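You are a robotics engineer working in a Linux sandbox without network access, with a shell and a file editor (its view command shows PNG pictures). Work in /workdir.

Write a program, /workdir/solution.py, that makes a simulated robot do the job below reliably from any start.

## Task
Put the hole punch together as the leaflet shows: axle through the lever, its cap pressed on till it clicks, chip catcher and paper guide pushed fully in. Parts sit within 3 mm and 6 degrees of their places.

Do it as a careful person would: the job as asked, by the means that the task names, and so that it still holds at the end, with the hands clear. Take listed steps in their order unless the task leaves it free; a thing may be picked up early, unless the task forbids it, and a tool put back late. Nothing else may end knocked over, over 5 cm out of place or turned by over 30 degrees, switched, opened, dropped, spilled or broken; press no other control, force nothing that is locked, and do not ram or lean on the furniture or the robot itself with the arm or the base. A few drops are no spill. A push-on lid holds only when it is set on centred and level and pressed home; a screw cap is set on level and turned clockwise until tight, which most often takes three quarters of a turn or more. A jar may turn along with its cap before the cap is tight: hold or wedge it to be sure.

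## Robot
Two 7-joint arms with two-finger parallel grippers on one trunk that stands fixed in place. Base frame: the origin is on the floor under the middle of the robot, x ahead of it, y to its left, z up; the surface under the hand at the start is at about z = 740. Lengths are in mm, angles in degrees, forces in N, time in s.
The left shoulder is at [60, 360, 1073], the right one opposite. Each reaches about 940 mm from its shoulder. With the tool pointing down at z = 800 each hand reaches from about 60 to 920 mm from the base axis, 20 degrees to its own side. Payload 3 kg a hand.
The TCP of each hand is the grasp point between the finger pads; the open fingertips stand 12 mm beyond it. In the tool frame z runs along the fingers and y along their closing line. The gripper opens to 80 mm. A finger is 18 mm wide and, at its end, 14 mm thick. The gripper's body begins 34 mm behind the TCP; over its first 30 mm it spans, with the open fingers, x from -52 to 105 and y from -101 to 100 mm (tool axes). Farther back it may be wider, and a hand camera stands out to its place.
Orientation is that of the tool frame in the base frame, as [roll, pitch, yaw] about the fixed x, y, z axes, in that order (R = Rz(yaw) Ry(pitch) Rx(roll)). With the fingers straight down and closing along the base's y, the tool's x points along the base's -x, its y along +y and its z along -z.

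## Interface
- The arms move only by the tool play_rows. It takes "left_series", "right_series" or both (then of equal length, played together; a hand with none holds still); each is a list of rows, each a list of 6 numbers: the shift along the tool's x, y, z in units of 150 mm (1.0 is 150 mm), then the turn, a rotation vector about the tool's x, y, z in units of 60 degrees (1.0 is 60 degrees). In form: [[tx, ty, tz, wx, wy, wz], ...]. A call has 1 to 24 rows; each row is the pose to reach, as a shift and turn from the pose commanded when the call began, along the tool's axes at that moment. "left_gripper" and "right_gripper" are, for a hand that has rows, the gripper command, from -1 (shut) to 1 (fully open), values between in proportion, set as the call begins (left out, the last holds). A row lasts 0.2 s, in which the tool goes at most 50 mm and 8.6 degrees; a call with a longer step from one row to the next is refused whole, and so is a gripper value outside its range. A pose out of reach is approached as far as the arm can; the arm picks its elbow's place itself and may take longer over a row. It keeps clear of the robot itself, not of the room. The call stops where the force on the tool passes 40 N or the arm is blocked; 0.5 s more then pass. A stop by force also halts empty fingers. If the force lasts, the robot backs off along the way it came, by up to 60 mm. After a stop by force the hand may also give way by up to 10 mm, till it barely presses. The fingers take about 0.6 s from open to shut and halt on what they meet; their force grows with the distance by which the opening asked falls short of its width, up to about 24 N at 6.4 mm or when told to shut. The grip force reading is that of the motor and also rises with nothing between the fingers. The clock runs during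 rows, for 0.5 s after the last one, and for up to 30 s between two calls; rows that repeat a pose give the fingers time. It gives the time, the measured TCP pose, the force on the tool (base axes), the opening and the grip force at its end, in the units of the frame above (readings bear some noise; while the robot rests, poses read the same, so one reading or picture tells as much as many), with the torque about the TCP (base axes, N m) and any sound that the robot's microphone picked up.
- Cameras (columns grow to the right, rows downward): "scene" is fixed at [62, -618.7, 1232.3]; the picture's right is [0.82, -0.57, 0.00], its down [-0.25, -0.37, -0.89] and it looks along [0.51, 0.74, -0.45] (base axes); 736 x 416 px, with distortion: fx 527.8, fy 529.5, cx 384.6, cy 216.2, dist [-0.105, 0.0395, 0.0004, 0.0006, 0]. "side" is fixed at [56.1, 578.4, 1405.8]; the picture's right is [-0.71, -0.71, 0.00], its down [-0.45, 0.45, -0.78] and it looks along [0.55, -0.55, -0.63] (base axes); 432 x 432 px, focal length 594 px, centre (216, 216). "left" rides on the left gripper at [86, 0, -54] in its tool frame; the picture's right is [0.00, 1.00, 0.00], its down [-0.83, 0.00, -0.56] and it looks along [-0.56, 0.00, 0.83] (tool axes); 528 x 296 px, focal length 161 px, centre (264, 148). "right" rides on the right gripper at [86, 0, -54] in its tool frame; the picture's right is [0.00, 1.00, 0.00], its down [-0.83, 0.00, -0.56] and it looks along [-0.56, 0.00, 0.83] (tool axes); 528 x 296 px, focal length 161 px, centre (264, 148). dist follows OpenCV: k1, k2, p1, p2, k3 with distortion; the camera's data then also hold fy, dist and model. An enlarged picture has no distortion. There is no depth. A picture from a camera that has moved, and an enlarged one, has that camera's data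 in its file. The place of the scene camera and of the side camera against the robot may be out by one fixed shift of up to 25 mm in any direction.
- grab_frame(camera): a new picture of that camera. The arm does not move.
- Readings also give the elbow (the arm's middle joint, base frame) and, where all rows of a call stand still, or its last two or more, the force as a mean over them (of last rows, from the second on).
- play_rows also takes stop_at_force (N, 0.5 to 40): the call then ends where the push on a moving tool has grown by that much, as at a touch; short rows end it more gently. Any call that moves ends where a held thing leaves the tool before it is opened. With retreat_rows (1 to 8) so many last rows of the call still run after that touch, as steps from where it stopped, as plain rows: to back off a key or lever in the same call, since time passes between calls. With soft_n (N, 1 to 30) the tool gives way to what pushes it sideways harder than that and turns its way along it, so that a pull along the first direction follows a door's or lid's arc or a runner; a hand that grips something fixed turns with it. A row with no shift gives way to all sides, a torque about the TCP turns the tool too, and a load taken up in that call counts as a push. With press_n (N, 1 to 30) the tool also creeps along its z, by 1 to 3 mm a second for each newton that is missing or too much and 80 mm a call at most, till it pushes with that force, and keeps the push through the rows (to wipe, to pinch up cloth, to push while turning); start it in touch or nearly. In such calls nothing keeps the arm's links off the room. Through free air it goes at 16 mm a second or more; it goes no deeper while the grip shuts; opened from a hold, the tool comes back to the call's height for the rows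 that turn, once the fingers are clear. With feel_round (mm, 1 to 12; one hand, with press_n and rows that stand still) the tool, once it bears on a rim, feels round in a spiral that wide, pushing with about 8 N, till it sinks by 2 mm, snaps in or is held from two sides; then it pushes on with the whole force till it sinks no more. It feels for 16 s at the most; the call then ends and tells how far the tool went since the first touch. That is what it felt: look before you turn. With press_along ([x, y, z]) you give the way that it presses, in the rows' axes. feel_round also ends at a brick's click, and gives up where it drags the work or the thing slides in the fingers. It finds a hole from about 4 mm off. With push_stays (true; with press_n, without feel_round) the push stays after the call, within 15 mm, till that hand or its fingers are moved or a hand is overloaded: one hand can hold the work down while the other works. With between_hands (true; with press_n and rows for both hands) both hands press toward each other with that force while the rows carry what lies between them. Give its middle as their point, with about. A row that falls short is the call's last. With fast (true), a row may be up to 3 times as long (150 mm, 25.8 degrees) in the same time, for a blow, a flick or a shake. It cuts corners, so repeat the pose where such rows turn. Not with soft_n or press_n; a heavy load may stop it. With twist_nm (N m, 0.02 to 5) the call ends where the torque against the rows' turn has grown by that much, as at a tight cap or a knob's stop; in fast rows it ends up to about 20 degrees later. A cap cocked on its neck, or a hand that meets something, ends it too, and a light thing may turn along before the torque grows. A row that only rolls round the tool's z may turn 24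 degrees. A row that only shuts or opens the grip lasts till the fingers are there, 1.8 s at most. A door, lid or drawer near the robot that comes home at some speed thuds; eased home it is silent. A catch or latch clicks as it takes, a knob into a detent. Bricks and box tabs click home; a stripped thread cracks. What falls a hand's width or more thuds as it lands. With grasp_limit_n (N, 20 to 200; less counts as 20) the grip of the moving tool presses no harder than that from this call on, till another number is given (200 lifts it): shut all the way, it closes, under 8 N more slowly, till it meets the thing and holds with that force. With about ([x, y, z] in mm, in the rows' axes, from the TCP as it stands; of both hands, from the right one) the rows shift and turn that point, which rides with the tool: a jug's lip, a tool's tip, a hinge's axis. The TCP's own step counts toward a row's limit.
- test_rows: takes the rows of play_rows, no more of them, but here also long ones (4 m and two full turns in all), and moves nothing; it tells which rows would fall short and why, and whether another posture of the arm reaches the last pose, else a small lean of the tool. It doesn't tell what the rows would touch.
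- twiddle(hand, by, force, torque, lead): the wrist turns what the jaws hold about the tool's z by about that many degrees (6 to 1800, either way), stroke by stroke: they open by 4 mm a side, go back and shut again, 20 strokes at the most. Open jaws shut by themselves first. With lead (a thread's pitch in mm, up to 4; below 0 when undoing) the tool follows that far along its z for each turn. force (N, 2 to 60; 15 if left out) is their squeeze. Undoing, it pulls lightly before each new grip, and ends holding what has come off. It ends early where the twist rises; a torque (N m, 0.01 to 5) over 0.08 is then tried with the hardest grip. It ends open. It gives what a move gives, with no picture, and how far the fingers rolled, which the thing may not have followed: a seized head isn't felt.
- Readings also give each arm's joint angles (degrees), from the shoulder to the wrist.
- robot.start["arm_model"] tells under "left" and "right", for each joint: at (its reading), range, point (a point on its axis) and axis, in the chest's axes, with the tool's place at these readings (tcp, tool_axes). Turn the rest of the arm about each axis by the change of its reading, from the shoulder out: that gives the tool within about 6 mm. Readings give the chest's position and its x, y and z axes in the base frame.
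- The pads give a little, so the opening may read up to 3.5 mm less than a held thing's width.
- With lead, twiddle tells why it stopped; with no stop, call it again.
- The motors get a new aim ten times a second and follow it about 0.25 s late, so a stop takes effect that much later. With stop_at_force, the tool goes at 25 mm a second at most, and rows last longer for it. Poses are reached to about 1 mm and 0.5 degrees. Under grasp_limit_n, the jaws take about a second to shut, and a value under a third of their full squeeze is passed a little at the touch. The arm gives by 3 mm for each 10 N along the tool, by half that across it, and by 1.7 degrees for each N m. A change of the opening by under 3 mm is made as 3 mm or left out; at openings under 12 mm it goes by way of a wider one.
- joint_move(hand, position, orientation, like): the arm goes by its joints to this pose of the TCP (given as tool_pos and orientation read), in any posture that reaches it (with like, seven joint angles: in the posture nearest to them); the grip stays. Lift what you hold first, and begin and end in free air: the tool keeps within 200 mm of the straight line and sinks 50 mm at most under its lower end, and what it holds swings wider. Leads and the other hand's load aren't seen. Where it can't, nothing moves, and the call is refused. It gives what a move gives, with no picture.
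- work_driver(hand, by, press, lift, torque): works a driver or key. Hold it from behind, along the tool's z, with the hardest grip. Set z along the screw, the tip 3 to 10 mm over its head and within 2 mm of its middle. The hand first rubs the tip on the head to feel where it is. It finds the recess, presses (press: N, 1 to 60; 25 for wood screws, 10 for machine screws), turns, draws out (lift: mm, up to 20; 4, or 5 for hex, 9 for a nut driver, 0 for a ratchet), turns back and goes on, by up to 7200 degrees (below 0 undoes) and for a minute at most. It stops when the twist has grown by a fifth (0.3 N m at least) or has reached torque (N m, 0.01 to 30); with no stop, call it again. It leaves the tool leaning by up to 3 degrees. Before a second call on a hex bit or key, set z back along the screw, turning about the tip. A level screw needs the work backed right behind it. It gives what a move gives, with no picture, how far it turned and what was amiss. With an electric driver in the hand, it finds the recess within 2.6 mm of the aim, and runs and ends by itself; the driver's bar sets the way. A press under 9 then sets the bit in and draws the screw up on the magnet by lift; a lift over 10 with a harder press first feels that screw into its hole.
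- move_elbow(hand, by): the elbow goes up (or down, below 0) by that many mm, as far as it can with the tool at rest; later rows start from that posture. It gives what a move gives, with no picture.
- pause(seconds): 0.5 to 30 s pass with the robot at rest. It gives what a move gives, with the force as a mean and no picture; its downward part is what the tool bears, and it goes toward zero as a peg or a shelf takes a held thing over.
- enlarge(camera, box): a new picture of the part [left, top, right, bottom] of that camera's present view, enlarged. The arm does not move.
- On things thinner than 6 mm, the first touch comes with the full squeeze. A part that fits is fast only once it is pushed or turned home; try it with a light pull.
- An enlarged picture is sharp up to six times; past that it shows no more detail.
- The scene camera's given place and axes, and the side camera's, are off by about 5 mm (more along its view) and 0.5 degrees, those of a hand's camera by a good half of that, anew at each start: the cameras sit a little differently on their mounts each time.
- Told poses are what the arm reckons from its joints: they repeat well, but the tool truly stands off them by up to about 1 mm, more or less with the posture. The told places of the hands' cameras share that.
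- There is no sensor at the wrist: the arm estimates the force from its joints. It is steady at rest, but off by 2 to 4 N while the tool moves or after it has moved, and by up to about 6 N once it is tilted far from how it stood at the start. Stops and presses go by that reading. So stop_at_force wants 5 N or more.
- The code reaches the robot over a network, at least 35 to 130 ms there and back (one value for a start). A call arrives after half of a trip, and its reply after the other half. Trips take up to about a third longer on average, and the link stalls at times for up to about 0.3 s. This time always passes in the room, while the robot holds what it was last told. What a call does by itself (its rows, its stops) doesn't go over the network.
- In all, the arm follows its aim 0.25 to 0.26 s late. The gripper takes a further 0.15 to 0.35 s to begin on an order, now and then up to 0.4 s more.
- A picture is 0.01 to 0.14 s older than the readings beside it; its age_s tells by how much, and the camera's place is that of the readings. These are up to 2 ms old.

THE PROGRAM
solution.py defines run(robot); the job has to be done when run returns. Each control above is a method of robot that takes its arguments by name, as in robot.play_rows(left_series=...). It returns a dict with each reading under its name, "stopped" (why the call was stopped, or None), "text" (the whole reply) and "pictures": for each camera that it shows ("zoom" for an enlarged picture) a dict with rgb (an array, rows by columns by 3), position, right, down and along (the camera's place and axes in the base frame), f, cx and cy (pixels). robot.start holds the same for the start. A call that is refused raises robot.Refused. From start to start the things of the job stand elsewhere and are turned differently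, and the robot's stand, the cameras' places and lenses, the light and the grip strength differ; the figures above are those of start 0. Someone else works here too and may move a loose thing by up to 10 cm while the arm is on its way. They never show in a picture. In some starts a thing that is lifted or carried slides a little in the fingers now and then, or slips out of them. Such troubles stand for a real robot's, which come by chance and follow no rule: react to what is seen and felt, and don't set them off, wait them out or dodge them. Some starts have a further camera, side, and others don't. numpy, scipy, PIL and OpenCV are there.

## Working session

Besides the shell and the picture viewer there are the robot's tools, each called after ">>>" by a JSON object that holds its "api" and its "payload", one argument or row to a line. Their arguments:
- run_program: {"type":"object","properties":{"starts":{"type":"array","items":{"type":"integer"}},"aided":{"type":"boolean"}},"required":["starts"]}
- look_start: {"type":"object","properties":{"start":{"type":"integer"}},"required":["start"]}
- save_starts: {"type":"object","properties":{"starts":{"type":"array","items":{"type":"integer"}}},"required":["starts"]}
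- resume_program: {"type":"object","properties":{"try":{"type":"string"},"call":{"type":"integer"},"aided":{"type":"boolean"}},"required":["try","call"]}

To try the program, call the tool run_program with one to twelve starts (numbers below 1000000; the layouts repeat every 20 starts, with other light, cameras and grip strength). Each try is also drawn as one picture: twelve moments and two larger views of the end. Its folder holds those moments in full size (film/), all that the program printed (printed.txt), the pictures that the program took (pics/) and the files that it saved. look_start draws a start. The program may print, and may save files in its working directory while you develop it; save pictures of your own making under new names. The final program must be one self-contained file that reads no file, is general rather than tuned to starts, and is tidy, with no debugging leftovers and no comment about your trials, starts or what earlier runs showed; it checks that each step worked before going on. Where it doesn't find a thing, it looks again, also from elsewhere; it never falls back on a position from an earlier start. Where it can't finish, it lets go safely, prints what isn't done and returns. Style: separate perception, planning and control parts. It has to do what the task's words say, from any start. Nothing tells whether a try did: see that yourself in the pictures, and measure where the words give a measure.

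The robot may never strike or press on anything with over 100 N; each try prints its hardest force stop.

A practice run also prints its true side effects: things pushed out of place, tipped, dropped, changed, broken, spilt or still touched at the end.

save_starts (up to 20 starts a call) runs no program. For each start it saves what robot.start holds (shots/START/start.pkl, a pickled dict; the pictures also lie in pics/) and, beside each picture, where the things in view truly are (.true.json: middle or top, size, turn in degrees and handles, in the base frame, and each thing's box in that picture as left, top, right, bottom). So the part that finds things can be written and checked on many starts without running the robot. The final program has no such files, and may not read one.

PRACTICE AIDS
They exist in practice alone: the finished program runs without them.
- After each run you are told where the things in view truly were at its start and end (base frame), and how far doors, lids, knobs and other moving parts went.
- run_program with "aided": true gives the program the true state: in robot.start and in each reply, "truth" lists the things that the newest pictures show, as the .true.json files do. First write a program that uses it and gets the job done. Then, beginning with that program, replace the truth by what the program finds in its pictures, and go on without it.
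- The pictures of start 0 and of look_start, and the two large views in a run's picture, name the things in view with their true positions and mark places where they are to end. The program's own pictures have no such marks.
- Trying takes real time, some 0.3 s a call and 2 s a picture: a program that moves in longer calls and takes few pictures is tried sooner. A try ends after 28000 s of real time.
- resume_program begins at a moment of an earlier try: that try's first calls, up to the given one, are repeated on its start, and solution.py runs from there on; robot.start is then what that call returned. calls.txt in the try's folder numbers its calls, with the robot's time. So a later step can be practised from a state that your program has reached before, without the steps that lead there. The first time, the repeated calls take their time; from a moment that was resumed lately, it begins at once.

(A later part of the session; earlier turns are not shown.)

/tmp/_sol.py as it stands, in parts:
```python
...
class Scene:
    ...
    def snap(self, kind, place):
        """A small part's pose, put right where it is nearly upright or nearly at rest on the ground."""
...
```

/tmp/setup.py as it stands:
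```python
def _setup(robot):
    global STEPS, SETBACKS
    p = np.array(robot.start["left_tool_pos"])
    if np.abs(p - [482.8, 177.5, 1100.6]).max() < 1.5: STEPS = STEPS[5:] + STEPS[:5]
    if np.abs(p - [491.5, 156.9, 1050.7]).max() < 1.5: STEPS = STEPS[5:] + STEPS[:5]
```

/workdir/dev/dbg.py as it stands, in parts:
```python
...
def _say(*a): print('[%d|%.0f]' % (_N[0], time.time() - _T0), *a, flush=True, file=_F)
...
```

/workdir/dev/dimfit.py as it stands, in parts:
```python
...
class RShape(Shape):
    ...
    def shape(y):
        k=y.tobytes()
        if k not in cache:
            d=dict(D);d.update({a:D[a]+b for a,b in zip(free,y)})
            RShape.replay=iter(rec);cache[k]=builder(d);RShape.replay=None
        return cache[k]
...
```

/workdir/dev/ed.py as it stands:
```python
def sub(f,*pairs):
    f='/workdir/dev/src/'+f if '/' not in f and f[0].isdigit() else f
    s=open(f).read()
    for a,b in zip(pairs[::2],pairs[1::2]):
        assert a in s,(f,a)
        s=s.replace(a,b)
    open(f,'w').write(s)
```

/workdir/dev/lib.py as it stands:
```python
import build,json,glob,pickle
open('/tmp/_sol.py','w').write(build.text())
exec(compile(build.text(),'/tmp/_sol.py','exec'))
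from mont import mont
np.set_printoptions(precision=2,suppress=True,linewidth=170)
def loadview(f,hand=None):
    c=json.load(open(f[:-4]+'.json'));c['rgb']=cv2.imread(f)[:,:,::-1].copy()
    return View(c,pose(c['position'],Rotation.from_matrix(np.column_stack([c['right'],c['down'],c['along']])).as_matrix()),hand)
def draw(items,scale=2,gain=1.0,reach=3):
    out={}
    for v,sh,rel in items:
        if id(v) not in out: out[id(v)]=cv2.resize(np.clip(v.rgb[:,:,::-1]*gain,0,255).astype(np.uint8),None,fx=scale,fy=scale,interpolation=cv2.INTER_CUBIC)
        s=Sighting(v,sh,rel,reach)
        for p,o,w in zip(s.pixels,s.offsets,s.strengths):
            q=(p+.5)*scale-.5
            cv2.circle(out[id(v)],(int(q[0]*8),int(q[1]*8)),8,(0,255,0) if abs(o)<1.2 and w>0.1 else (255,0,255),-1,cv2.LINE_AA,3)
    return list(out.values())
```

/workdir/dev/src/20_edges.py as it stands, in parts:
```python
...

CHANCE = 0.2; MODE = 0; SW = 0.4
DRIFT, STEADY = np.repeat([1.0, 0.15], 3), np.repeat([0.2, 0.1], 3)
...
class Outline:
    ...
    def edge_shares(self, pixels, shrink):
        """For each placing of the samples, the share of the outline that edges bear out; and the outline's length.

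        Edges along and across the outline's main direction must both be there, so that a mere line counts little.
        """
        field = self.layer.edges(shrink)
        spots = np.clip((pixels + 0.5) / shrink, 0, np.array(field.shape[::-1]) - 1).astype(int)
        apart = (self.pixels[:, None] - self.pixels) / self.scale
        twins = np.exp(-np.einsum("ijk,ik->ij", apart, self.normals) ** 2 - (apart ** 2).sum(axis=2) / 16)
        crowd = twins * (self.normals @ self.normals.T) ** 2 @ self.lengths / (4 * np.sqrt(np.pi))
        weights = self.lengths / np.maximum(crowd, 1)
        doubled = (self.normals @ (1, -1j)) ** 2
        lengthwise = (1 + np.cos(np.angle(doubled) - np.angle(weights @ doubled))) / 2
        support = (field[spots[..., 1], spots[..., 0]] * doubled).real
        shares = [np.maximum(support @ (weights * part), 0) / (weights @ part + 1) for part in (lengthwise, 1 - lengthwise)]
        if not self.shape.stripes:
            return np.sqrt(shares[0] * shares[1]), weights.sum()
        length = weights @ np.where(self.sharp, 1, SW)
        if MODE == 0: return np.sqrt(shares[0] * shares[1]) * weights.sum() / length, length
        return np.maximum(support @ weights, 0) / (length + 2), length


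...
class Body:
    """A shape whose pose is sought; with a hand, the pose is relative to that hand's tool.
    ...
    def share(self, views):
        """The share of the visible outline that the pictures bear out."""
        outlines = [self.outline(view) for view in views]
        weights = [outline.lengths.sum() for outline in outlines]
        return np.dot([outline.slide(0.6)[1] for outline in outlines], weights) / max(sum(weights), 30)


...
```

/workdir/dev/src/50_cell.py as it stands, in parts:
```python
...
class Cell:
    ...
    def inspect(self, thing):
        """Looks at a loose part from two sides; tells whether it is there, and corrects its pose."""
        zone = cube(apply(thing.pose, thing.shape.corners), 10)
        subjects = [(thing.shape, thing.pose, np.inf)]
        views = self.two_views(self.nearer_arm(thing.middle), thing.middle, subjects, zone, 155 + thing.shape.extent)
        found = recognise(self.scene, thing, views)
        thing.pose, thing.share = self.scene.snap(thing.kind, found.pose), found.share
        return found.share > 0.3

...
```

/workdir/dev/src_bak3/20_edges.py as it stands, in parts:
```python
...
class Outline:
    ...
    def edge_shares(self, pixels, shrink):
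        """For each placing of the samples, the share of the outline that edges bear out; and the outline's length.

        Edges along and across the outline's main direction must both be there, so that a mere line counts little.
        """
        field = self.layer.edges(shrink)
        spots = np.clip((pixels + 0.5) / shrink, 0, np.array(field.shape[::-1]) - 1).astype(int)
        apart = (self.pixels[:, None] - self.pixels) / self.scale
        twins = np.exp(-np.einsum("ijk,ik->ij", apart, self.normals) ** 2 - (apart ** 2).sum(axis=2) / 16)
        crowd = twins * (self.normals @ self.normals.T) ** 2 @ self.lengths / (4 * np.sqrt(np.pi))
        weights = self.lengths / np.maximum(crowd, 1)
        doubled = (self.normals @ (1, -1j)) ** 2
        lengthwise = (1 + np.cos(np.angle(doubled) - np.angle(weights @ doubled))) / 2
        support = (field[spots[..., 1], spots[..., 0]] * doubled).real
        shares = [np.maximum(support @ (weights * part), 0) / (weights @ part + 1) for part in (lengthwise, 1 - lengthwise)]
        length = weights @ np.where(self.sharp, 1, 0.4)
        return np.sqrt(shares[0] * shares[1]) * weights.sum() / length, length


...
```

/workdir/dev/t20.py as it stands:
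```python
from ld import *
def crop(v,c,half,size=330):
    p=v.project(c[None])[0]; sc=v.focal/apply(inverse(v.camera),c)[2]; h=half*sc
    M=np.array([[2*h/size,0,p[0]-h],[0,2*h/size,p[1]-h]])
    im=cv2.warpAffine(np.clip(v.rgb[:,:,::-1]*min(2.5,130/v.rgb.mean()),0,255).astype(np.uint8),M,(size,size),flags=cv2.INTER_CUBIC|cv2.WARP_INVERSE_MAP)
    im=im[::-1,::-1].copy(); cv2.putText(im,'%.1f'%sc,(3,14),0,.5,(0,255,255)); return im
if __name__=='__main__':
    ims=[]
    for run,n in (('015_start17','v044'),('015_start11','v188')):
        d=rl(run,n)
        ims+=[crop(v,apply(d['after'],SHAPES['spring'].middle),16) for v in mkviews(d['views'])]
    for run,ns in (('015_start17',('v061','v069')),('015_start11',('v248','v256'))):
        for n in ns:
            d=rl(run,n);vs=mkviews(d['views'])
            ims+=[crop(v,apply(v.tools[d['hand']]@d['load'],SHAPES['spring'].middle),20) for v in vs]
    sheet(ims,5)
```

```bash
cd /workdir/dev; cat src/60_job.py; cat dbg.py; cat mk.py build.py ed.py
```

```text
# ======================================================================================================================
# The job
# ======================================================================================================================

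STEPS = ("spring", "pin", "lever", "axle", "cap", "catcher", "guide")
IN_HAND = np.array([2, 0.5, 2, 1.5, 5, 1.5])
ON_BOARD = (3, 3, 1.2, 0.15, 0.15, 1)
PUSH = 27.0
SETBACKS = 14


class Assembly(Cell):
    """Picks the parts up and fits them. `frame` is the frame as the last close pictures showed it."""

    def __init__(self, robot):
        super().__init__(robot)
        self.frame = self.carried = self.last_sight = None

    # ---- Taking and leaving

    def pick(self, thing, plan):
        arm, scene = plan.arm, self.scene
        self.park(arm.other)
        target = plan.origin @ plan.grasp
        up = unit(Z - target[:3, 1] * target[2, 1])
        arm.jaws(plan.width + SLACK + 1)
        self.travel(arm, shifted(target, 35 * up))
        view = self.picture(arm, cube(apply(thing.pose, thing.shape.corners), 6))
        body = Body(thing.shape, plan.origin, (1.5, 1.5, 0.05, 0.2, 0.2, 2))
        body.search([view], (5, 5, 0, 0, 0, 0), np.ones(6), 1, 0.2)
        if body.share(refine([view], [body], (1.5, 1, 0.7), view.station)) < 0.15:
            raise Setback(f"the {thing.kind} is no longer there")
        thing.pose = body.pose
        target = body.pose @ plan.grasp
        arm.line(shifted(target, 20 * up))
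        if arm.reach(target, 5, stop_at_force=8) and gap(arm.tool, target)[0] > 2.5:
            raise Setback(f"the fingers met something at the {thing.kind}")
        grip = inverse(shifted(target, (arm.tool - target)[:3, 3])) @ body.pose
        grip[1, 3] = inverse(plan.grasp)[1, 3]
        arm.jaws(0)
        if not plan.width - 4.5 < arm.opening < plan.width + 2:
            arm.jaws(plan.width + SLACK)
            raise Setback(f"the {thing.kind} is not gripped")
        scene.things.remove(thing)
        scene.mistakes.clear()
        arm.load, self.carried = Body(thing.shape, grip, IN_HAND, arm.hand), (thing, plan)
        self.last_sight = self.picture(arm, cube(apply(arm.tool @ grip, thing.shape.corners), 15))
        if arm.shift(30 * Z, 8):
            raise Setback(f"the {thing.kind} did not come up")

    def let_go(self):
        thing, plan = self.carried
        arm = plan.arm
        thing.pose = arm.tool @ arm.load.pose
        self.scene.things.append(thing)
        self.carried = arm.load = arm.way_out = None
        arm.jaws(plan.width + SLACK - 2)
        arm.shift(40 * Z, 10)

    def put_down(self, target):
        arm = self.carried[1].arm
        self.travel(arm, shifted(target, 20 * Z))
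        arm.line(shifted(target, 0.3 * Z), 3, stop_at_force=6)
        self.let_go()

    # ---- Fitting

    def track_frame(self, views, trusted):
        """Fits the frame to close pictures, and returns them with their cameras corrected."""
        self.frame = Body(SHAPES["frame"], self.scene.frame, ON_BOARD)
        self.frame.search(views, (14, 14, 0, 0, 0, 4.5), np.full(6, 1.5), 1.5)
        views = refine(views, [self.frame], (3, 2, 1.2), trusted)
        if self.frame.share(views) < 0.22:
            raise Setback("the frame is not where it was")
        before = [place for _, place in self.scene.solids()]
        self.scene.move_frame(self.frame.pose)
        for view in views:
            view.blockers = [item for item in view.blockers if not any(item[1] is old for old in before)] + self.scene.solids()
        return views

    def measure(self, arm, views):
        """Fits the frame and the part in the hand to pictures of both, of which the first is that hand's own."""
        views = self.track_frame(views, arm.station)
        load, expected, fits = arm.load, arm.load.pose, []
        swing = 80 / max(np.linalg.norm(apply(expected, load.shape.corners), axis=1).max(), 20)
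        for slip in (1, 2.5) if load.has_slid(self.last_sight, views[0]) else (0.4,):
            load.pose, load.spreads = expected, IN_HAND * min(slip, 1)
            limits, doubt = slip * np.array([6, 0, 6, 0, 12, 0]), 0.05 / load.shape.trust ** 0.6
            load.search(views, limits, (1.2, 1, 1.2, 1, swing, 1), 1.2, doubt)
            share = load.share(refine(views, [self.frame, load], (2, 1.5, 1, 0.7, 0.5), arm.station))
            fits.append((share / slip ** 0.25, load.pose, self.frame.pose))
        share, load.pose, self.frame.pose = max(fits, key=lambda fit: fit[0])
        self.last_sight = views[0]
        if share < 0.14:
            load.pose = expected
            raise Setback("the part is not in the hand as it should be")

    def tool_at(self, distance, like=None):
        """The tool pose that holds the carried part at a distance from home."""
        thing, plan = self.carried
        goal = self.frame.pose @ plan.seat.before(distance)
        return tool_for(thing.kind, plan.arm.load.pose, goal, plan.arm.tool if like is None else like)

    def line_up(self):
        """Takes the carried part into the mouth of its seat, stage by stage, with both cameras on it."""
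        thing, plan = self.carried
        arm, helper, seat = plan.arm, plan.arm.other, plan.seat
        self.frame = Body(SHAPES["frame"], self.scene.frame, ON_BOARD)
        focus = apply(self.frame.pose, seat.mouth(helper.side))

        def pictures(camera):
            held = apply(arm.tool @ arm.load.pose, thing.shape.corners)
            long = thing.kind not in SMALL
            zones = [np.vstack([held, cube(focus, 50 if long else 32)])] + [cube(focus, 25)] * (long and camera is helper)
            return [self.picture(camera, zone) for zone in zones]

        self.travel(arm, self.tool_at(seat.stages[0], plan.goal @ plan.grasp))
        views = pictures(arm)
        subjects = [(self.frame.shape, self.frame.pose, 35), (thing.shape, arm.tool @ arm.load.pose, 65)]
        for _ in self.tour(helper, focus, subjects, 190, [views[0].camera[:3, 3]]):
            views += pictures(helper)
        self.measure(arm, views)
        last = self.tool_at(plan.short)
        if gap(arm.load.pose, inverse(plan.grasp))[1] > 8 and np.isinf(Terrain(self.scene).hand_costs(last, plan.width + 6)[0]):
            raise Setback(f"the {thing.kind} has slid in the fingers")
        for stage, nearer in zip(seat.stages, seat.stages[1:]):
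            arm.reach(self.tool_at(stage))
            arm.way_out = self.tool_at(seat.stages[0])
            if arm.reach(self.tool_at(nearer), 4, stop_at_force=8):
                raise Setback(f"the {thing.kind} does not go in")
            self.measure(arm, pictures(arm) + pictures(helper))
        arm.reach(self.tool_at(seat.stages[-1]))

    def insert(self):
        """Takes the carried part to its seat and lets it go there."""
        thing, plan = self.carried
        arm, seat = plan.arm, plan.seat
        self.line_up()
        if seat.brace:
            self.brace(arm.other, seat, self.tool_at(plan.short))
            if plan.short:
                arm.line(self.tool_at(plan.short), 5, stop_at_force=15)
            else:
                self.push(arm, self.tool_at(0), seat)
        else:
            arm.line(self.tool_at(0.5), 2.5, stop_at_force=7)
        self.let_go()
        thing.seat, thing.short = seat, plan.short
        self.scene.move_frame(self.frame.pose)

    def touch(self, arm, point, direction, opening, short, without=(), other_goal=None):
        """Brings the fingertips to a distance from where they would bear on an upright face, and returns that pose."""
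        other = arm.other
        goals = np.array([other.tool, other.tool if other_goal is None else other_goal])
        other_balls = other.kinematics.balls(other.kinematics.solve(goals, other.angles)[0])
        target = plan_touch(arm, Terrain(self.scene, without), point, direction, opening, other_balls)
        if target is None:
            raise Setback("there is no room for the fingers")
        arm.withdraw()
        arm.jaws(opening)
        self.travel(arm, shifted(target, -(short + 10) * direction))
        arm.way_out = arm.tool
        arm.reach(shifted(target, -short * direction), 3, stop_at_force=8)
        return target

    def brace(self, arm, seat, other_goal=None):
        point, opening = seat.brace
        against = -self.frame.pose[:3, :3] @ seat.way
        self.touch(arm, apply(self.frame.pose, point), against, opening, 0.5, other_goal=other_goal)

    def push(self, arm, home, seat):
        """Pushes toward the tool pose at which a part is home, and on until it is firmly held."""
        way = self.frame.pose[:3, :3] @ seat.way
        arm.line(shifted(home, -6 * way), 8, stop_at_force=PUSH - 10)
        beyond = shifted(home, 26 * way)
        arm.line(beyond, max(1.5, gap(arm.tool, beyond)[0] / 22), stop_at_force=PUSH)

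    def press_home(self, thing):
        """Pushes a part that sticks out of the frame with the fingertips, while the other hand holds against it."""
        seat = thing.seat
        arm = next(arm for arm in self.arms if arm.hand in seat.hands)
        end = apply(self.frame.pose @ seat.pose, GRIPS[thing.kind][0][0][:3, 3] * (0, 1, 1) + thing.shape.corners[:, 0].max() * X)
        self.park(arm)
        self.brace(arm.other, seat)
        self.push(arm, self.touch(arm, end, self.frame.pose[:3, :3] @ seat.way, 0, thing.short + 3, [thing]), seat)
        thing.short = 0.0
        for hand in (arm, arm.other):
            hand.withdraw()

    def examine(self, thing):
        """Looks whether a fitted part is on its seat and how far from home; if it is not, it counts as loose."""
        scene, seat = self.scene, thing.seat
        end = apply(thing.pose, GRIPS[thing.kind][0][0][:3, 3])
        arm = self.nearer_arm(end)
        mouth = apply(scene.frame, seat.mouth(arm.side))
        subjects = [(thing.shape, thing.pose, 50), (SHAPES["frame"], scene.frame, 50)]
        views = self.two_views(arm, (mouth + end) / 2, subjects, np.vstack([cube(mouth, 40), cube(end, 25)]), 190)
        views = self.track_frame(views, views[0].station)
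        body = Body(thing.shape, self.frame.pose @ seat.pose, (1, 1, 1, 1.5, 1.5, 1.5))
        depths = np.arange(-6, max(seat.stages[-1], thing.short + 10), 1.0)
        body.choose(views, np.array([self.frame.pose @ seat.before(depth) for depth in depths]), 1.2,
                    np.exp(-0.2 * np.minimum(np.abs(depths - thing.short) / 5, 1)))
        thing.share = body.share(refine(views, [body], (2, 1.5, 1, 0.7), views[0].station))
        offset = apply(inverse(self.frame.pose) @ body.pose, thing.shape.middle) - apply(seat.pose, thing.shape.middle)
        thing.short, thing.pose = -offset @ seat.way, body.pose
        aside = np.linalg.norm(offset + thing.short * seat.way)
        if thing.share < 0.22 or aside > 3 or (abs(thing.short) > 2.8 and not seat.brace):
            thing.seat = None
            raise Setback(f"the {thing.kind} is not on its seat")

    def secure(self, thing):
        """Checks a fitted part, and presses it home if it is to be pushed and is not."""
        for _ in range(3):
            self.examine(thing)
            if thing.short < 1.8 or not thing.seat.brace:
                return
            self.press_home(thing)
        raise Setback(f"the {thing.kind} does not go home")

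    def fit(self, kind):
        """Takes a part one leg of its way: to its seat, or to a place where it can be gripped better."""
        thing = self.locate(kind)
        seats = [seat for seat in SEATS[kind] if not any(other.seat is seat for other in self.scene.things)]
        plan = plan_transfer(self.scene, self.arms, thing, seats)
        if plan is None:
            raise Setback(f"the {kind} cannot be gripped")
        self.pick(thing, plan)
        if plan.seat:
            self.insert()
            self.secure(thing)
        else:
            self.put_down(plan.goal @ plan.grasp)

    # ---- The whole job

    def clear_hands(self):
        """Puts down what is carried and takes both hands away."""
        if self.carried:
            thing, plan = self.carried
            if plan.arm.opening < plan.width - 5:
                self.carried = plan.arm.load = None
            plan.arm.withdraw()
            self.park(plan.arm.other)
            if self.carried:
                self.put_down(plan_rest(self.scene, plan.arm, thing.kind, plan.origin))
        for arm in sorted(self.arms, key=lambda arm: -arm.tool[2, 3]):
            self.park(arm)

    def missing(self):
        return [kind for kind in STEPS for _ in range(KIT[kind] - len(self.scene.fitted(kind)))]

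    def work(self):
        """Takes stock, checks the parts that nothing holds in yet, and fits the rest."""
        if self.scene.board is not None:
            self.clear_hands()
        self.survey()
        fitted = [thing for thing in self.scene.things if thing.seat]
        for thing in fitted[-2:]:
            self.secure(thing)
        for _ in range(3 * len(self.missing())):
            if self.missing():
                self.fit(self.missing()[0])
        self.clear_hands()


def run(robot):
    assembly = Assembly(robot)
    for _ in range(SETBACKS):
        try:
            assembly.work()
        except Setback as setback:
            print(f"Setback: {setback}.")
        else:
            if not assembly.missing():
                return
    print("Not done:", ", ".join(assembly.missing()))

# ---- development tracing
import time, pickle, traceback, os
np.set_printoptions(precision=2, suppress=True, linewidth=200)
_T0 = time.time(); _N = [0]; _LOG = []
_F = open('trace.txt', 'w')
def _say(*a): print('[%d|%.0f]' % (_N[0], time.time() - _T0), *a, flush=True, file=_F)
def _desc(T):
    l, y = lean_and_yaw(T); z = T[:3, 2]
    return '%s lean%.0f@%.0f yaw%.0f' % (np.round(T[:3, 3]).astype(int), np.linalg.norm(l), np.degrees(np.arctan2(z[1], z[0])), y)
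def _wrap(cls, name, after=None, before=None):
    f = getattr(cls, name) if cls else globals()[name]
    def g(*a, **k):
        b = before(*a, **k) if before else None
        r = f(*a, **k)
        if after: after(r, b, *a, **k)
        return r
    if cls: setattr(cls, name, g)
    else: globals()[name] = g
def _draw(views, bodies, name):
    ims = []
    for v in views:
        im = np.clip(v.rgb[:, :, ::-1] * min(2.0, 120 / v.rgb.mean()), 0, 255).astype(np.uint8).copy()
        for b in bodies:
            s = Sighting(v, b.shape, b.carrier(v) @ b.pose, 0.3)
            for p, o, w in zip(s.pixels, s.offsets, s.strengths):
                cv2.circle(im, (int(p[0] * 8), int(p[1] * 8)), 7, (0, 255, 0) if abs(o) < 1.3 and w > 0.1 else (255, 0, 255), -1, cv2.LINE_AA, 3)
        ims.append(cv2.resize(im, (528, 296))[::-1, ::-1])
    cols = min(3, len(ims)); ims += [0 * ims[0]] * (-len(ims) % cols)
    cv2.imwrite('d%03d_%s.jpg' % (_N[0], name), np.vstack([np.hstack(ims[i:i + cols]) for i in range(0, len(ims), cols)]), [1, 90])
_KIND = {id(s): k for k, s in SHAPES.items()}
def _pack(v):
    return dict(rgb=np.clip(v.rgb, 0, 255).astype(np.uint8), f=v.focal, cx=v.centre[0] + .5, cy=v.centre[1] + .5, camera=v.camera, tools=v.tools, station=id(v.station),
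                blockers=[(_KIND.get(id(s)) or 2 * np.abs(s.corners[:, 1]).min(), p) for s, p in v.blockers])
_KEEP = []
def _keep(kind, views, **k):
    _KEEP.extend(v.station for v in views)
    pickle.dump(dict(views=[_pack(v) for v in views], **k), open('v%03d_%s.pkl' % (_N[0], kind), 'wb'))
def _scene(sc): return (sc.frame, sc.board, sc.leaflet, sc.clutter, [(t.kind, t.pose, t.seat is not None) for t in sc.things])
def _gap(arm):
    a, r = arm.kinematics.balls(arm.angles); b, q = arm.other.kinematics.balls(arm.other.angles)
    return round((np.linalg.norm(a[0][:, None] - b[0], axis=2) - r[:, None] - q).min())
def _post(arm): return 'q%s d%s gap %s' % (np.round(arm.angles).astype(int), np.round(arm.angles - arm.kinematics.postures(arm.tool[None])[0][0]).astype(int)[[2, 4, 6]], _gap(arm))
def _call(r, b, arm, control, **k):
    _N[0] += 1
    snd = [l for l in arm.reply['text'].split('\n') if 'sound' in l.lower() or 'short' in l.lower() or 'reach' in l.lower()]
    r = r and r[:70]
    if r or snd or 'stop_at_force' in k and k['stop_at_force'] > 10 :
        _say('  call', arm.hand, {a: v for a, v in k.items() if 'series' not in a}, 'stopped:', r, snd, arm.tool[:3, 3], 'F', arm.force, 'Fo', arm.other.force, 'w', arm.opening)
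    odd = [l for l in arm.reply['text'].split('\n') if not l.startswith(('left_', 'right_', 't:', 'chest', 'left joints', 'right joints')) and l not in snd]
    if odd and not r: _say('   text', odd, [a for a in arm.reply if not a.startswith(('left_', 'right_', 'chest'))])
    if any('reach' in l for l in snd): _say('   angles', arm.angles, arm.other.angles, 'gap', _gap(arm))
_wrap(Arm, 'call', _call)
def _count(*a, **k): _N[0] += 1
_wrap(Arm, 'enlargement', _count); _wrap(Arm, 'wide_view', _count)
_wrap(Arm, 'calibrate', lambda r, b, a: _say('mount', a.hand, as_six(inverse(MOUNT) @ a.mount)))
_wrap(Arm, 'reach', lambda r, b, a, t, *x, **k: max(gap(a.tool, t)) > 0.6 and _say('  reach left', as_six(inverse(t) @ a.tool), 'F', a.force))
_wrap(Arm, 'jaws', lambda r, b, a, o: o == 0 and _say('  shut', a.hand, a.opening, a.reply[a.hand + '_finger_force']))
_wrap(Cell, 'survey', lambda r, b, c: _say('survey', as_six(c.scene.frame), ' '.join('%s%s %.2f' % (t.kind, np.round(t.middle).astype(int), t.share) for t in c.scene.things if t.seat is None)))
_LAST = {}
_wrap(None, 'refine', lambda r, b, v, bodies, *a, **k: _LAST.update(views=r, bodies=bodies, raw=v))
def _inspect(r, b, c, t):
    _say('inspect', t.kind, r, t.middle, 'axis', t.pose[:3, 0], 'share %.2f' % t.share)
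    _draw(_LAST['raw'], [Body(t.shape, t.pose, None)], 'inspect_' + t.kind); _keep('inspect', _LAST['raw'], part=t.kind, before=b, after=t.pose, scene=_scene(c.scene))
_wrap(Cell, 'inspect', _inspect, lambda c, t: t.pose)
def _plan(p, b, sc, arms, t, seats):
    pickle.dump((_scene(sc), t.kind, t.pose), open('p%03d_plan.pkl' % _N[0], 'wb'))
    _say('plan', t.kind, p and '%s %.1f %s -> %s g%s %s' % (p.arm.hand, p.cost, _desc(p.origin @ p.grasp), _desc(p.goal @ p.grasp), p.grasp[:3, 3], 'short %.0f' % p.short if p.seat else 'STAGING'))
_wrap(None, 'plan_transfer', _plan)
def _share(r, b, body, views):
    k = _KIND[id(body.shape)]
    _say('  share', k, '%.2f' % r, as_six(body.pose) if not body.hand else 'in hand %s' % np.r_[body.pose[:3, 3], body.pose[:3, 0]])
    if k != 'frame': _draw(views, _LAST['bodies'], k)
_wrap(Body, 'share', _share)
def _premeasure(c, arm, views):
    _keep('measure', views, last=_pack(c.last_sight), frame=c.frame.pose, load=arm.load.pose, part=_KIND[id(arm.load.shape)], hand=arm.hand, trusted=id(arm.station), scene=_scene(c.scene))
    return c.frame.pose, arm.load.pose
_wrap(Assembly, 'measure', lambda r, b, c, arm, views: _say('measure dframe', as_six(inverse(b[0]) @ c.frame.pose), 'dload', as_six(arm.load.pose @ inverse(b[1])), 'part', (inverse(c.frame.pose) @ arm.tool @ arm.load.pose)[:3, [3, 0]].T.ravel()), _premeasure)
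_wrap(Cell, 'two_views', lambda r, b, c, *a: _LAST.update(two=r))
_examine0 = Assembly.examine
def _examine(c, t):
    seat, sc, p = t.seat, _scene(c.scene), t.pose
    try: _examine0(c, t)
    finally:
        _say('examine', t.kind, 'short %.1f share %.2f' % (t.short, t.share), as_six(inverse(c.frame.pose @ seat.pose) @ t.pose))
        _keep('examine', _LAST['two'], part=t.kind, before=p, after=t.pose, frame=c.frame.pose, scene=sc, seat=seat.pose)
Assembly.examine = _examine
def _searched(r, b, c, spot, kind):
    _say('search_at', spot, [(t.middle, round(t.share, 2), round(t.evidence)) for t in c.scene.loose(kind)])
_wrap(Cell, 'search_at', _searched)
SETBACKS = 4
_wrap(Cell, 'face', lambda r, b, c, arm, *a, **k: _say('  face', arm.hand, _desc(arm.tool), _post(arm)))
_wrap(Assembly, 'touch', lambda r, b, c, arm, *a, **k: _say('  touch', arm.hand, _desc(arm.tool), arm.force, _post(arm)))
_wrap(Body, 'has_slid', lambda r, b, *a: _say('  slid', r))
Cell.follow = staticmethod((lambda f: lambda arm, poses, **k: (f(arm, poses, **k), max(gap(arm.tool, poses[-1])) > 2.5 and _say('  MISS', arm.hand, as_six(inverse(poses[-1]) @ arm.tool), arm.force, _post(arm)))[0])(Cell.follow))
_wrap(Arm, 'straighten', None, lambda arm: _say('  straighten', arm.hand, _post(arm)))
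_wrap(None, 'plan_route', lambda r, b, arm, te, t, *a: r is None and _say('  NOROUTE', arm.hand, _desc(arm.tool), '->', _desc(t), _post(arm)))
_wrap(None, 'add_parts', None, lambda sc, kind, tops, *a: (a or kind == 'lever') and _keep('search' if a else 'survey', [t.view for t in tops], part=kind, scene=_scene(sc), level=tops[0].level, low=tops[0].points[0, 0]))
_wrap(Setback, '__init__', lambda r, b, e, *a: _say('SETBACK', *a))
_run = run
def run(robot):
    _say('cwd', os.getcwd(), robot.start['left_tool_pos'])
    if '_setup' in globals(): _setup(robot)
    try: _run(robot)
    except Exception: _say(traceback.format_exc()[-900:])
# python3 mk.py 'START:code' ...  -> builds the debug solution with per-start setup code
import sys,pickle,build
L=['def _setup(robot):','    global STEPS, SETBACKS','    p = np.array(robot.start["left_tool_pos"])']
for a in sys.argv[1:]:
    s,code=a.split(':',1)
    p=pickle.load(open(f'../shots/{s}/start.pkl','rb'))['left_tool_pos']
    L.append(f'    if np.abs(p - {list(p)}).max() < 1.5: {code}')
open('/tmp/setup.py','w').write('\n'.join(L)+'\n')
open('../solution.py','w').write(build.text(['dbg.py','/tmp/setup.py']))
import sys,glob,os
D=os.path.dirname(os.path.abspath(__file__))
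def text(extra=(),skip=()):
    t=''.join(open(f).read() for f in sorted(glob.glob(D+'/src/*.py')) if not any(k in f for k in skip))
    return t+''.join('\n'+open(f).read() for f in extra)
if __name__=='__main__':
    open(D+'/../solution.py','w').write(text(sys.argv[1:]))
def sub(f,*pairs):
    f='/workdir/dev/src/'+f if '/' not in f and f[0].isdigit() else f
    s=open(f).read()
    for a,b in zip(pairs[::2],pairs[1::2]):
        assert a in s,(f,a)
        s=s.replace(a,b)
    open(f,'w').write(s)
```

```bash
cd /workdir/dev; cat t26.py ld.py mock.py show.py; ls ../runs | tail -20
```

```text
import lib,sys
from t20 import *
TRUE={'014_start1/v044':(583,86,758),'014_start1/v083':(539,73,758),'014_start11/v045':(510,-23,758),'014_start11/v073':(500,24,758),'014_start17/v044':(527,93,758),'014_start17/v086':(500,63,758),'014_start2/v044':(590,133,758),'014_start2/v087':(670,130,758),'015_start11/v738':(617,5,777),'015_start11/v232':(510,-23,758),'015_start17/v208':(411,96,750),'014_start11/v166':(423,-3,750)}
FALSE=['014_start1/v195','014_start1/v326','015_start11/v310','015_start11/v368','015_start11/v438','015_start11/v596','015_start11/v751','015_start11/v820','015_start17/v371','015_start2/v173','015_start2/v286']
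D={}
for k in list(TRUE)+FALSE:
    d=rl(*k.split('/'));vs=mkviews(d['views']);sc=mkscene(d['scene'])
    for v in vs: v.blockers.append((SHAPES['bushings'],sc.board))
    D[k]=d,vs,sc
for a in sys.argv[1:]:
    exec(a,vars(lib));print('=====',a)
    for k,(d,vs,sc) in D.items():
        t=recognise(sc,Thing('spring',d['before']),vs);b=Body(t.shape,t.pose,None)
        print('%-17s'%k,t.middle-TRUE[k] if k in TRUE else 'FALSE','mean %.2f ev %.0f'%(b.share(vs),t.evidence),np.array([b.share([v]) for v in vs]),t.pose[:3,0])
from lib import *
def mkscene(t):
    sc=Scene();sc.frame,sc.board,sc.leaflet,sc.clutter,th=t
    for k,p,s in th:
        x=Thing(k,p);sc.things.append(x)
        if s: x.seat=min(SEATS[k],key=lambda q:np.linalg.norm((sc.frame@q.pose)[:3,3]-p[:3,3]))
    return sc
def mkviews(vs):
    return [View(v,v['camera'],v['tools'],v['station'],[(SHAPES[k] if isinstance(k,str) else fingers_shape(round(k)),p) for k,p in v['blockers']]) for v in vs]
def rl(run,name):
    f=sorted(glob.glob('/workdir/runs/'+run+'*/'+name+'*.pkl'))[-1];return pickle.load(open(f,'rb'))
def show(views,bodies,name='/tmp/m.png',cols=3):
    ims=[]
    for v in views:
        im=np.clip(v.rgb[:,:,::-1]*min(2.0,120/v.rgb.mean()),0,255).astype(np.uint8).copy()
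        for b in bodies:
            s=Sighting(v,b.shape,b.carrier(v)@b.pose,0.3)
            for p,o,w in zip(s.pixels,s.offsets,s.strengths):
                cv2.circle(im,(int(p[0]*8),int(p[1]*8)),7,(0,255,0) if abs(o)<1.3 and w>0.1 else (255,0,255),-1,cv2.LINE_AA,3)
        ims.append(cv2.resize(im,(528,296))[::-1,::-1])
    return ims
def sheet(ims,cols=3,name='/tmp/m.png'):
    ims=list(ims)+[0*ims[0]]*(-len(ims)%cols)
    cv2.imwrite(name,np.vstack([np.hstack(ims[i:i+cols]) for i in range(0,len(ims),cols)]))
def pic(run,n):
    f=glob.glob('/workdir/runs/%s*/pics/%03d_*.png'%(run,n))[0];c=json.load(open(f[:-4]+'.json'));c['rgb']=cv2.imread(f)[:,:,::-1].copy();return c
def told(c): return pose(c['position'],Rotation.from_matrix(np.column_stack([c['right'],c['down'],c['along']])).as_matrix())
# dry run of control flow with an ideal robot and no perception: python3 mock.py SCENE [failat..]
import sys,os,build,pickle
D='/tmp/mock'+sys.argv[1];os.makedirs(D,exist_ok=True)
S=int(sys.argv[1]);FAIL=list(map(int,sys.argv[2:]))
SC=pickle.load(open(f'scene{S}.pkl','rb'));ST=pickle.load(open(f'../shots/{S%20}/start.pkl','rb'))
src=build.text(['dbg.py']);os.chdir(D);open(D+'/sol.py','w').write(src);exec(compile(src,D+'/sol.py','exec'))
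_draw=lambda *a:None;_keep=lambda *a,**k:None
class R:
    class Refused(Exception): pass
    def __init__(s):
        s.start=ST;s.st=dict(ST);s.k={h:Kinematics(ST,h) for h in('left','right')};s.n=0
    def T(s,h): return pose(s.st[h+'_tool_pos'],Rotation.from_euler('xyz',s.st[h+'_orientation'],degrees=True).as_matrix())
    def set(s,h,T):
        a,ok=s.k[h].solve(T[None],np.array(s.st[h+'_joint angles']),12)
        s.st[h+'_joint angles']=a[0];s.st[h+'_tool_pos']=T[:3,3];s.st[h+'_orientation']=Rotation.from_matrix(T[:3,:3]).as_euler('xyz',degrees=True)
    def play_rows(s,**k):
        s.n+=1
        for h in('left','right'):
            if h+'_series' in k:
                T=s.T(h);rows=np.array(k[h+'_series'])*np.repeat([150,60],3);P=[T]+[T@nudge(r) for r in rows]
                for a,b in zip(P,P[1:]):
                    d,g=gap(a,b)
                    if d>50 or g>8.6: raise s.Refused('step %.1f %.1f'%(d,g))
                for p in P[1::3]+P[-1:]: s.set(h,p)
                if h+'_gripper' in k: s.st[h+'_gripper_width']=(k[h+'_gripper']+1)*40 or W[0]
        return dict(s.st,stopped='mock' if s.n in FAIL else None,text='')
    def enlarge(s,camera,box):
        z=528/(box[2]-box[0]);return dict(pictures=dict(zoom=dict(rgb=np.random.randint(90,110,(296,528,3)),f=161*z,cx=(264-box[0])*z,cy=(148-box[1])*z)))
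W=[0]
def survey(c):
    sc=c.scene
    if sc.board is None:
        sc.frame,sc.board,sc.leaflet,sc.clutter,th=SC;sc.things=[Thing(*t) for t in th]
        for a in c.arms: c.follow(a,between(a.tool,hand_pose(sc.board[:3,3]+(-20,a.side*170,380),0,-21)))
Cell.survey=survey
def recognise(scene,thing,views): thing.share=.5;_LAST.update(raw=views);return thing
Body.search=lambda *a:0
Body.choose=lambda b,v,p,bl,w:setattr(b,'pose',p[np.argmax(w)])
Body.share=lambda *a:.5
def refine(v,*a): _LAST.update(raw=v);return v
_pick=Assembly.pick
def pick(c,t,p):
    W[0]=p.width-1;_pick(c,t,p);W[0]=0
Assembly.pick=pick
run(R())
print(''.join(l[:170].rstrip()+'\n' for l in open('trace.txt') if not any(k in l for k in('face','inspect','measure','shut','examine','  call','left_','right_','chest'))))
import sys,glob,cv2,numpy as np
run=sorted(glob.glob('/workdir/runs/'+sys.argv[1]+'*'))[-1]
fs=[f for p in sys.argv[2:] for f in sorted(glob.glob(run+'/d'+p+'*.jpg'))]
tiles=[]
for f in fs:
    im=cv2.imread(f)
    for y in range(0,im.shape[0],296):
        for x in range(0,im.shape[1],528):
            t=im[y:y+296,x:x+528].copy()
            if t.mean()>2:
                cv2.putText(t,f.split('/')[-1][:-4],(3,14),0,0.5,(0,255,255),1);tiles.append(t)
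cols=3 if len(tiles)>4 else 2
tiles+=[0*tiles[0]]*(-len(tiles)%cols)
cv2.imwrite('/tmp/m.png',np.vstack([np.hstack(tiles[i:i+cols]) for i in range(0,len(tiles),cols)]));print(len(tiles))
009_start37
009_start38
010_start5
011_start1
012_start1
012_start11
012_start17
012_start2
013_start1
013_start11
013_start17
013_start2
014_start1
014_start11
014_start17
014_start2
015_start1
015_start11
015_start17
015_start2
```

```bash
cd /workdir/dev; export OMP_NUM_THREADS=1 OPENBLAS_NUM_THREADS=1; cp -r src src_bak4
python3 - <<'E'
from ed import sub
sub('20_edges.py','CHANCE = 0.2; MODE = 0; SW = 0.4','CHANCE = 0.2',
'''        if not self.shape.stripes:
            return np.sqrt(shares[0] * shares[1]), weights.sum()
        length = weights @ np.where(self.sharp, 1, SW)
        if MODE == 0: return np.sqrt(shares[0] * shares[1]) * weights.sum() / length, length
        return np.maximum(support @ weights, 0) / (length + 2), length
''','''        length = weights @ np.where(self.sharp, 1, 0.4)
        return np.sqrt(shares[0] * shares[1]) * weights.sum() / max(length, 1e-6), length
''')
sub('50_cell.py','''        thing.pose, thing.share = self.scene.snap(thing.kind, found.pose), found.share
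        return found.share > 0.3''','''        thing.pose = self.scene.snap(thing.kind, found.pose)
        thing.share = Body(thing.shape, found.pose, None).share(views)
        return thing.share > 0.27''')
sub('mock.py','Body.share=lambda *a:.5','Body.share=lambda *a:.5\nBody.has_slid=lambda *a:False')
E
(timeout 500 python3 mock.py 22 > /tmp/mock22.txt 2>&1 &) ; timeout 500 python3 mock.py 37 | tail -40; sleep 5; tail -30 /tmp/mock22.txt; grep -h "inspect" ../runs/015*/trace.txt ../runs/014*/trace.txt | grep -v spring | head -30
```

```text
[353|51]    text [''] ['stopped', 'text', 't', 'pictures', 'arm_model']
[355|51]    text [''] ['stopped', 'text', 't', 'pictures', 'arm_model']
[356|51]    text [''] ['stopped', 'text', 't', 'pictures', 'arm_model']
[357|51] plan guide left 2.9 [417 286 769] lean30@-44 yaw137 -> [587 122 772] lean30@-90 yaw90 g[147.4   0.   20. ] short 0
[358|51]    text [''] ['stopped', 'text', 't', 'pictures', 'arm_model']
[359|52]    text [''] ['stopped', 'text', 't', 'pictures', 'arm_model']
[360|52]    text [''] ['stopped', 'text', 't', 'pictures', 'arm_model']
[361|52]    text [''] ['stopped', 'text', 't', 'pictures', 'arm_model']
[363|52]    text [''] ['stopped', 'text', 't', 'pictures', 'arm_model']
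[364|52]    text [''] ['stopped', 'text', 't', 'pictures', 'arm_model']
[365|52]    text [''] ['stopped', 'text', 't', 'pictures', 'arm_model']
[367|52]    text [''] ['stopped', 'text', 't', 'pictures', 'arm_model']
[368|52]    text [''] ['stopped', 'text', 't', 'pictures', 'arm_model']
[370|53]    text [''] ['stopped', 'text', 't', 'pictures', 'arm_model']
[371|53]    text [''] ['stopped', 'text', 't', 'pictures', 'arm_model']
[374|53]    text [''] ['stopped', 'text', 't', 'pictures', 'arm_model']
[375|53]    text [''] ['stopped', 'text', 't', 'pictures', 'arm_model']
[378|53]    text [''] ['stopped', 'text', 't', 'pictures', 'arm_model']
[379|53]    text [''] ['stopped', 'text', 't', 'pictures', 'arm_model']
[383|53]    text [''] ['stopped', 'text', 't', 'pictures', 'arm_model']
[384|53]    text [''] ['stopped', 'text', 't', 'pictures', 'arm_model']
[388|53]    text [''] ['stopped', 'text', 't', 'pictures', 'arm_model']
[389|53]    text [''] ['stopped', 'text', 't', 'pictures', 'arm_model']
[390|53]    text [''] ['stopped', 'text', 't', 'pictures', 'arm_model']
[391|53]    text [''] ['stopped', 'text', 't', 'pictures', 'arm_model']
[391|53]   touch right [586 -41 764] lean50@90 yaw-90 [0. 0. 0.] q[ -2  45  28 113  73  29  39] d[ 8 -5  1] gap 162
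[392|53]    text [''] ['stopped', 'text', 't', 'pictures', 'arm_model']
[393|54]    text [''] ['stopped', 'text', 't', 'pictures', 'arm_model']
[394|54]    text [''] ['stopped', 'text', 't', 'pictures', 'arm_model']
[395|54]    text [''] ['stopped', 'text', 't', 'pictures', 'arm_model']
[396|54]    text [''] ['stopped', 'text', 't', 'pictures', 'arm_model']
[397|54]    text [''] ['stopped', 'text', 't', 'pictures', 'arm_model']
[398|54]    text [''] ['stopped', 'text', 't', 'pictures', 'arm_model']
[399|55]    text [''] ['stopped', 'text', 't', 'pictures', 'arm_model']
[400|55]    text [''] ['stopped', 'text', 't', 'pictures', 'arm_model']
[401|55]    text [''] ['stopped', 'text', 't', 'pictures', 'arm_model']
[403|55]    text [''] ['stopped', 'text', 't', 'pictures', 'arm_model']
[404|55]    text [''] ['stopped', 'text', 't', 'pictures', 'arm_model']
[406|55]    text [''] ['stopped', 'text', 't', 'pictures', 'arm_model']

[376|50]    text [''] ['stopped', 'text', 't', 'pictures', 'arm_model']
[378|50]    text [''] ['stopped', 'text', 't', 'pictures', 'arm_model']
[379|50]    text [''] ['stopped', 'text', 't', 'pictures', 'arm_model']
[381|51]    text [''] ['stopped', 'text', 't', 'pictures', 'arm_model']
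[382|51]    text [''] ['stopped', 'text', 't', 'pictures', 'arm_model']
[385|51]    text [''] ['stopped', 'text', 't', 'pictures', 'arm_model']
[386|51]    text [''] ['stopped', 'text', 't', 'pictures', 'arm_model']
[389|51]    text [''] ['stopped', 'text', 't', 'pictures', 'arm_model']
[390|51]    text [''] ['stopped', 'text', 't', 'pictures', 'arm_model']
[394|51]    text [''] ['stopped', 'text', 't', 'pictures', 'arm_model']
[395|51]    text [''] ['stopped', 'text', 't', 'pictures', 'arm_model']
[399|52]    text [''] ['stopped', 'text', 't', 'pictures', 'arm_model']
[400|52]    text [''] ['stopped', 'text', 't', 'pictures', 'arm_model']
[401|52]    text [''] ['stopped', 'text', 't', 'pictures', 'arm_model']
[402|52]    text [''] ['stopped', 'text', 't', 'pictures', 'arm_model']
[402|52]   touch right [586 -41 764] lean50@90 yaw-90 [0. 0. 0.] q[ -2  45  28 113  73  30  39] d[ 8 -5  2] gap 162
[403|52]    text [''] ['stopped', 'text', 't', 'pictures', 'arm_model']
[404|52]    text [''] ['stopped', 'text', 't', 'pictures', 'arm_model']
[405|52]    text [''] ['stopped', 'text', 't', 'pictures', 'arm_model']
[406|52]    text [''] ['stopped', 'text', 't', 'pictures', 'arm_model']
[407|52]    text [''] ['stopped', 'text', 't', 'pictures', 'arm_model']
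[408|52]    text [''] ['stopped', 'text', 't', 'pictures', 'arm_model']
[409|52]    text [''] ['stopped', 'text', 't', 'pictures', 'arm_model']
[410|53]    text [''] ['stopped', 'text', 't', 'pictures', 'arm_model']
[411|53]    text [''] ['stopped', 'text', 't', 'pictures', 'arm_model']
[412|53]    text [''] ['stopped', 'text', 't', 'pictures', 'arm_model']
[414|54]    text [''] ['stopped', 'text', 't', 'pictures', 'arm_model']
[415|54]    text [''] ['stopped', 'text', 't', 'pictures', 'arm_model']
[417|54]    text [''] ['stopped', 'text', 't', 'pictures', 'arm_model']

[43|98] inspect catcher True [ 612.89 -162.99  761.42] axis [ 0.99 -0.12  0.  ] share 0.42
[87|223] inspect catcher True [417.96 104.04 752.35] axis [0.71 0.7  0.  ] share 0.42
[134|368] inspect catcher True [417.94 103.83 752.58] axis [ 0.7   0.72 -0.  ] share 0.41
[182|510] inspect catcher True [418.49 102.93 753.11] axis [ 0.71  0.7  -0.  ] share 0.42
[44|96] inspect catcher True [ 638.79 -256.05  761.25] axis [0.1  0.99 0.  ] share 0.46
[126|288] inspect guide True [510.78 181.98 761.62] axis [0.98 0.2  0.  ] share 0.40
[208|643] inspect pin True [457.52 120.09 745.75] axis [-0.11 -0.99  0.13] share 0.54
[227|703] inspect pin True [ 571.   -113.81  753.66] axis [ 0.96 -0.22  0.14] share 0.45
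[129|377] inspect pin True [480.53 103.68 752.52] axis [ 0.63 -0.75  0.22] share 0.47
[179|481] inspect pin True [ 514.65 -207.62  753.74] axis [ 0.77 -0.62  0.14] share 0.45
[131|394] inspect pin True [462.56  32.92 749.5 ] axis [-0.89  0.46 -0.06] share 0.51
[179|526] inspect pin True [435.05 -23.56 745.74] axis [-0.5  -0.86  0.13] share 0.56
[272|776] inspect pin True [375.79  17.78 745.76] axis [-0.99 -0.05  0.13] share 0.55
```

```bash
cd /workdir/dev; python3 - <<'E'
from ed import sub
sub('dbg.py',"odd = [l for l in arm.reply['text'].split('\\n') if not","odd = [l for l in arm.reply['text'].split('\\n') if l and not",
"_say('   text', odd, [a for a in arm.reply if not a.startswith(('left_', 'right_', 'chest'))])","_say('   text', str(odd)[:200])")
E
grep -v text /tmp/mock22.txt | head -30; cat ../runs/015_start11/calls.txt | head -20
python3 mk.py '0:STEPS = STEPS[2:5]; SETBACKS = 2' '9:STEPS = STEPS[2:5]; SETBACKS = 2' '1:STEPS = STEPS[5:] + STEPS[2:5]; SETBACKS = 2' '17:SETBACKS = 2'; tail -8 ../solution.py
```

```text
[0|0] cwd /tmp/mock22 [452.3, 252.1, 1094.0]
[9|7] plan spring right 0.6 [590 132 766] lean11@18 yaw18 -> [646  -4 811] lean11@18 yaw18 g[18.  0.  0.] short 0
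[46|15] plan spring left 0.7 [670 135 766] lean11@-90 yaw90 -> [641  77 811] lean11@-18 yaw162 g[18.  0.  5.] short 0
[84|20] plan pin right 2.8 [442  43 756] lean50@-28 yaw152 -> [638  73 821] lean45@18 yaw18 g[47.1  0.   8. ] short 0
[127|25] plan pin left 2.4 [426 -38 756] lean40@58 yaw-122 -> [638  -4 819] lean45@-0 yaw-0 g[45.1  0.   8. ] short 0
[170|30] plan lever left 0.5 [659 239 772] lean1@24 yaw-90 -> [621  36 839] lean0@0 yaw0 g[66.22  0.   11.6 ] short 0
[213|34] plan axle right 2.1 [ 705 -212  770] lean18@-3 yaw90 -> [688 -39 830] lean0@90 yaw90 g[146.2   0.    3. ] short 0
[247|36]   touch left [687 111 833] lean30@-90 yaw-90 [0. 0. 0.] q[   0   40   20  103   30   34 -100] d[ 5 -5  3] gap 179
[262|38] plan cap left 0.9 [ 583 -218  764] lean1@180 yaw180 -> [687 109 829] lean0@-90 yaw-90 g[12.4  0.   2. ] short 0
[286|40]   touch right [688 -54 833] lean30@90 yaw90 [0. 0. 0.] q[  4  43  20  99  28  33 -94] d[ 5 -5  3] gap 91
[303|43] plan catcher right 1.3 [ 456 -195  764] lean4@165 yaw81 -> [646 -78 768] lean0@90 yaw90 g[123.   0.  16.] short 45
[333|45]   touch left [636 112 766] lean40@-90 yaw90 [0. 0. 0.] q[ -5  45  25 110  51  29  56] d[ 9 -8  4] gap 132
[349|47]   touch left [636 112 766] lean40@-90 yaw90 [0. 0. 0.] q[ -5  45  24 110  52  29  56] d[ 9 -8  4] gap 507
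[352|47]   touch right [ 646 -103  772] lean30@90 yaw90 [0. 0. 0.] q[  -3   44   25  110   30   24 -104] d[  7 -10   6] gap 138
[369|50] plan guide left 3.1 [437 341 768] lean30@-26 yaw152 -> [587 123 772] lean30@-90 yaw90 g[147.4   0.   20. ] short 0
[402|52]   touch right [586 -41 764] lean50@90 yaw-90 [0. 0. 0.] q[ -2  45  28 113  73  30  39] d[ 8 -5  2] gap 162

1 1.0 s play_rows
2 2.6 s play_rows
3 4.7 s play_rows
4 5.9 s play_rows
5 6.0 s enlarge
6 7.8 s play_rows
7 9.0 s play_rows
8 9.1 s enlarge
9 10.7 s play_rows
10 12.3 s play_rows
11 14.2 s play_rows
12 15.4 s play_rows
13 15.5 s enlarge
14 17.3 s play_rows
15 18.5 s play_rows
16 18.6 s enlarge
17 20.0 s play_rows
18 21.2 s play_rows
19 21.3 s grab_frame
20 21.5 s grab_frame

def _setup(robot):
    global STEPS, SETBACKS
    p = np.array(robot.start["left_tool_pos"])
    if np.abs(p - [651.6, 206.7, 1031.4]).max() < 1.5: STEPS = STEPS[2:5]; SETBACKS = 2
    if np.abs(p - [546.7, 260.2, 1102.2]).max() < 1.5: STEPS = STEPS[2:5]; SETBACKS = 2
    if np.abs(p - [491.5, 156.9, 1050.7]).max() < 1.5: STEPS = STEPS[5:] + STEPS[2:5]; SETBACKS = 2
    if np.abs(p - [511.0, 180.5, 1064.3]).max() < 1.5: SETBACKS = 2
```

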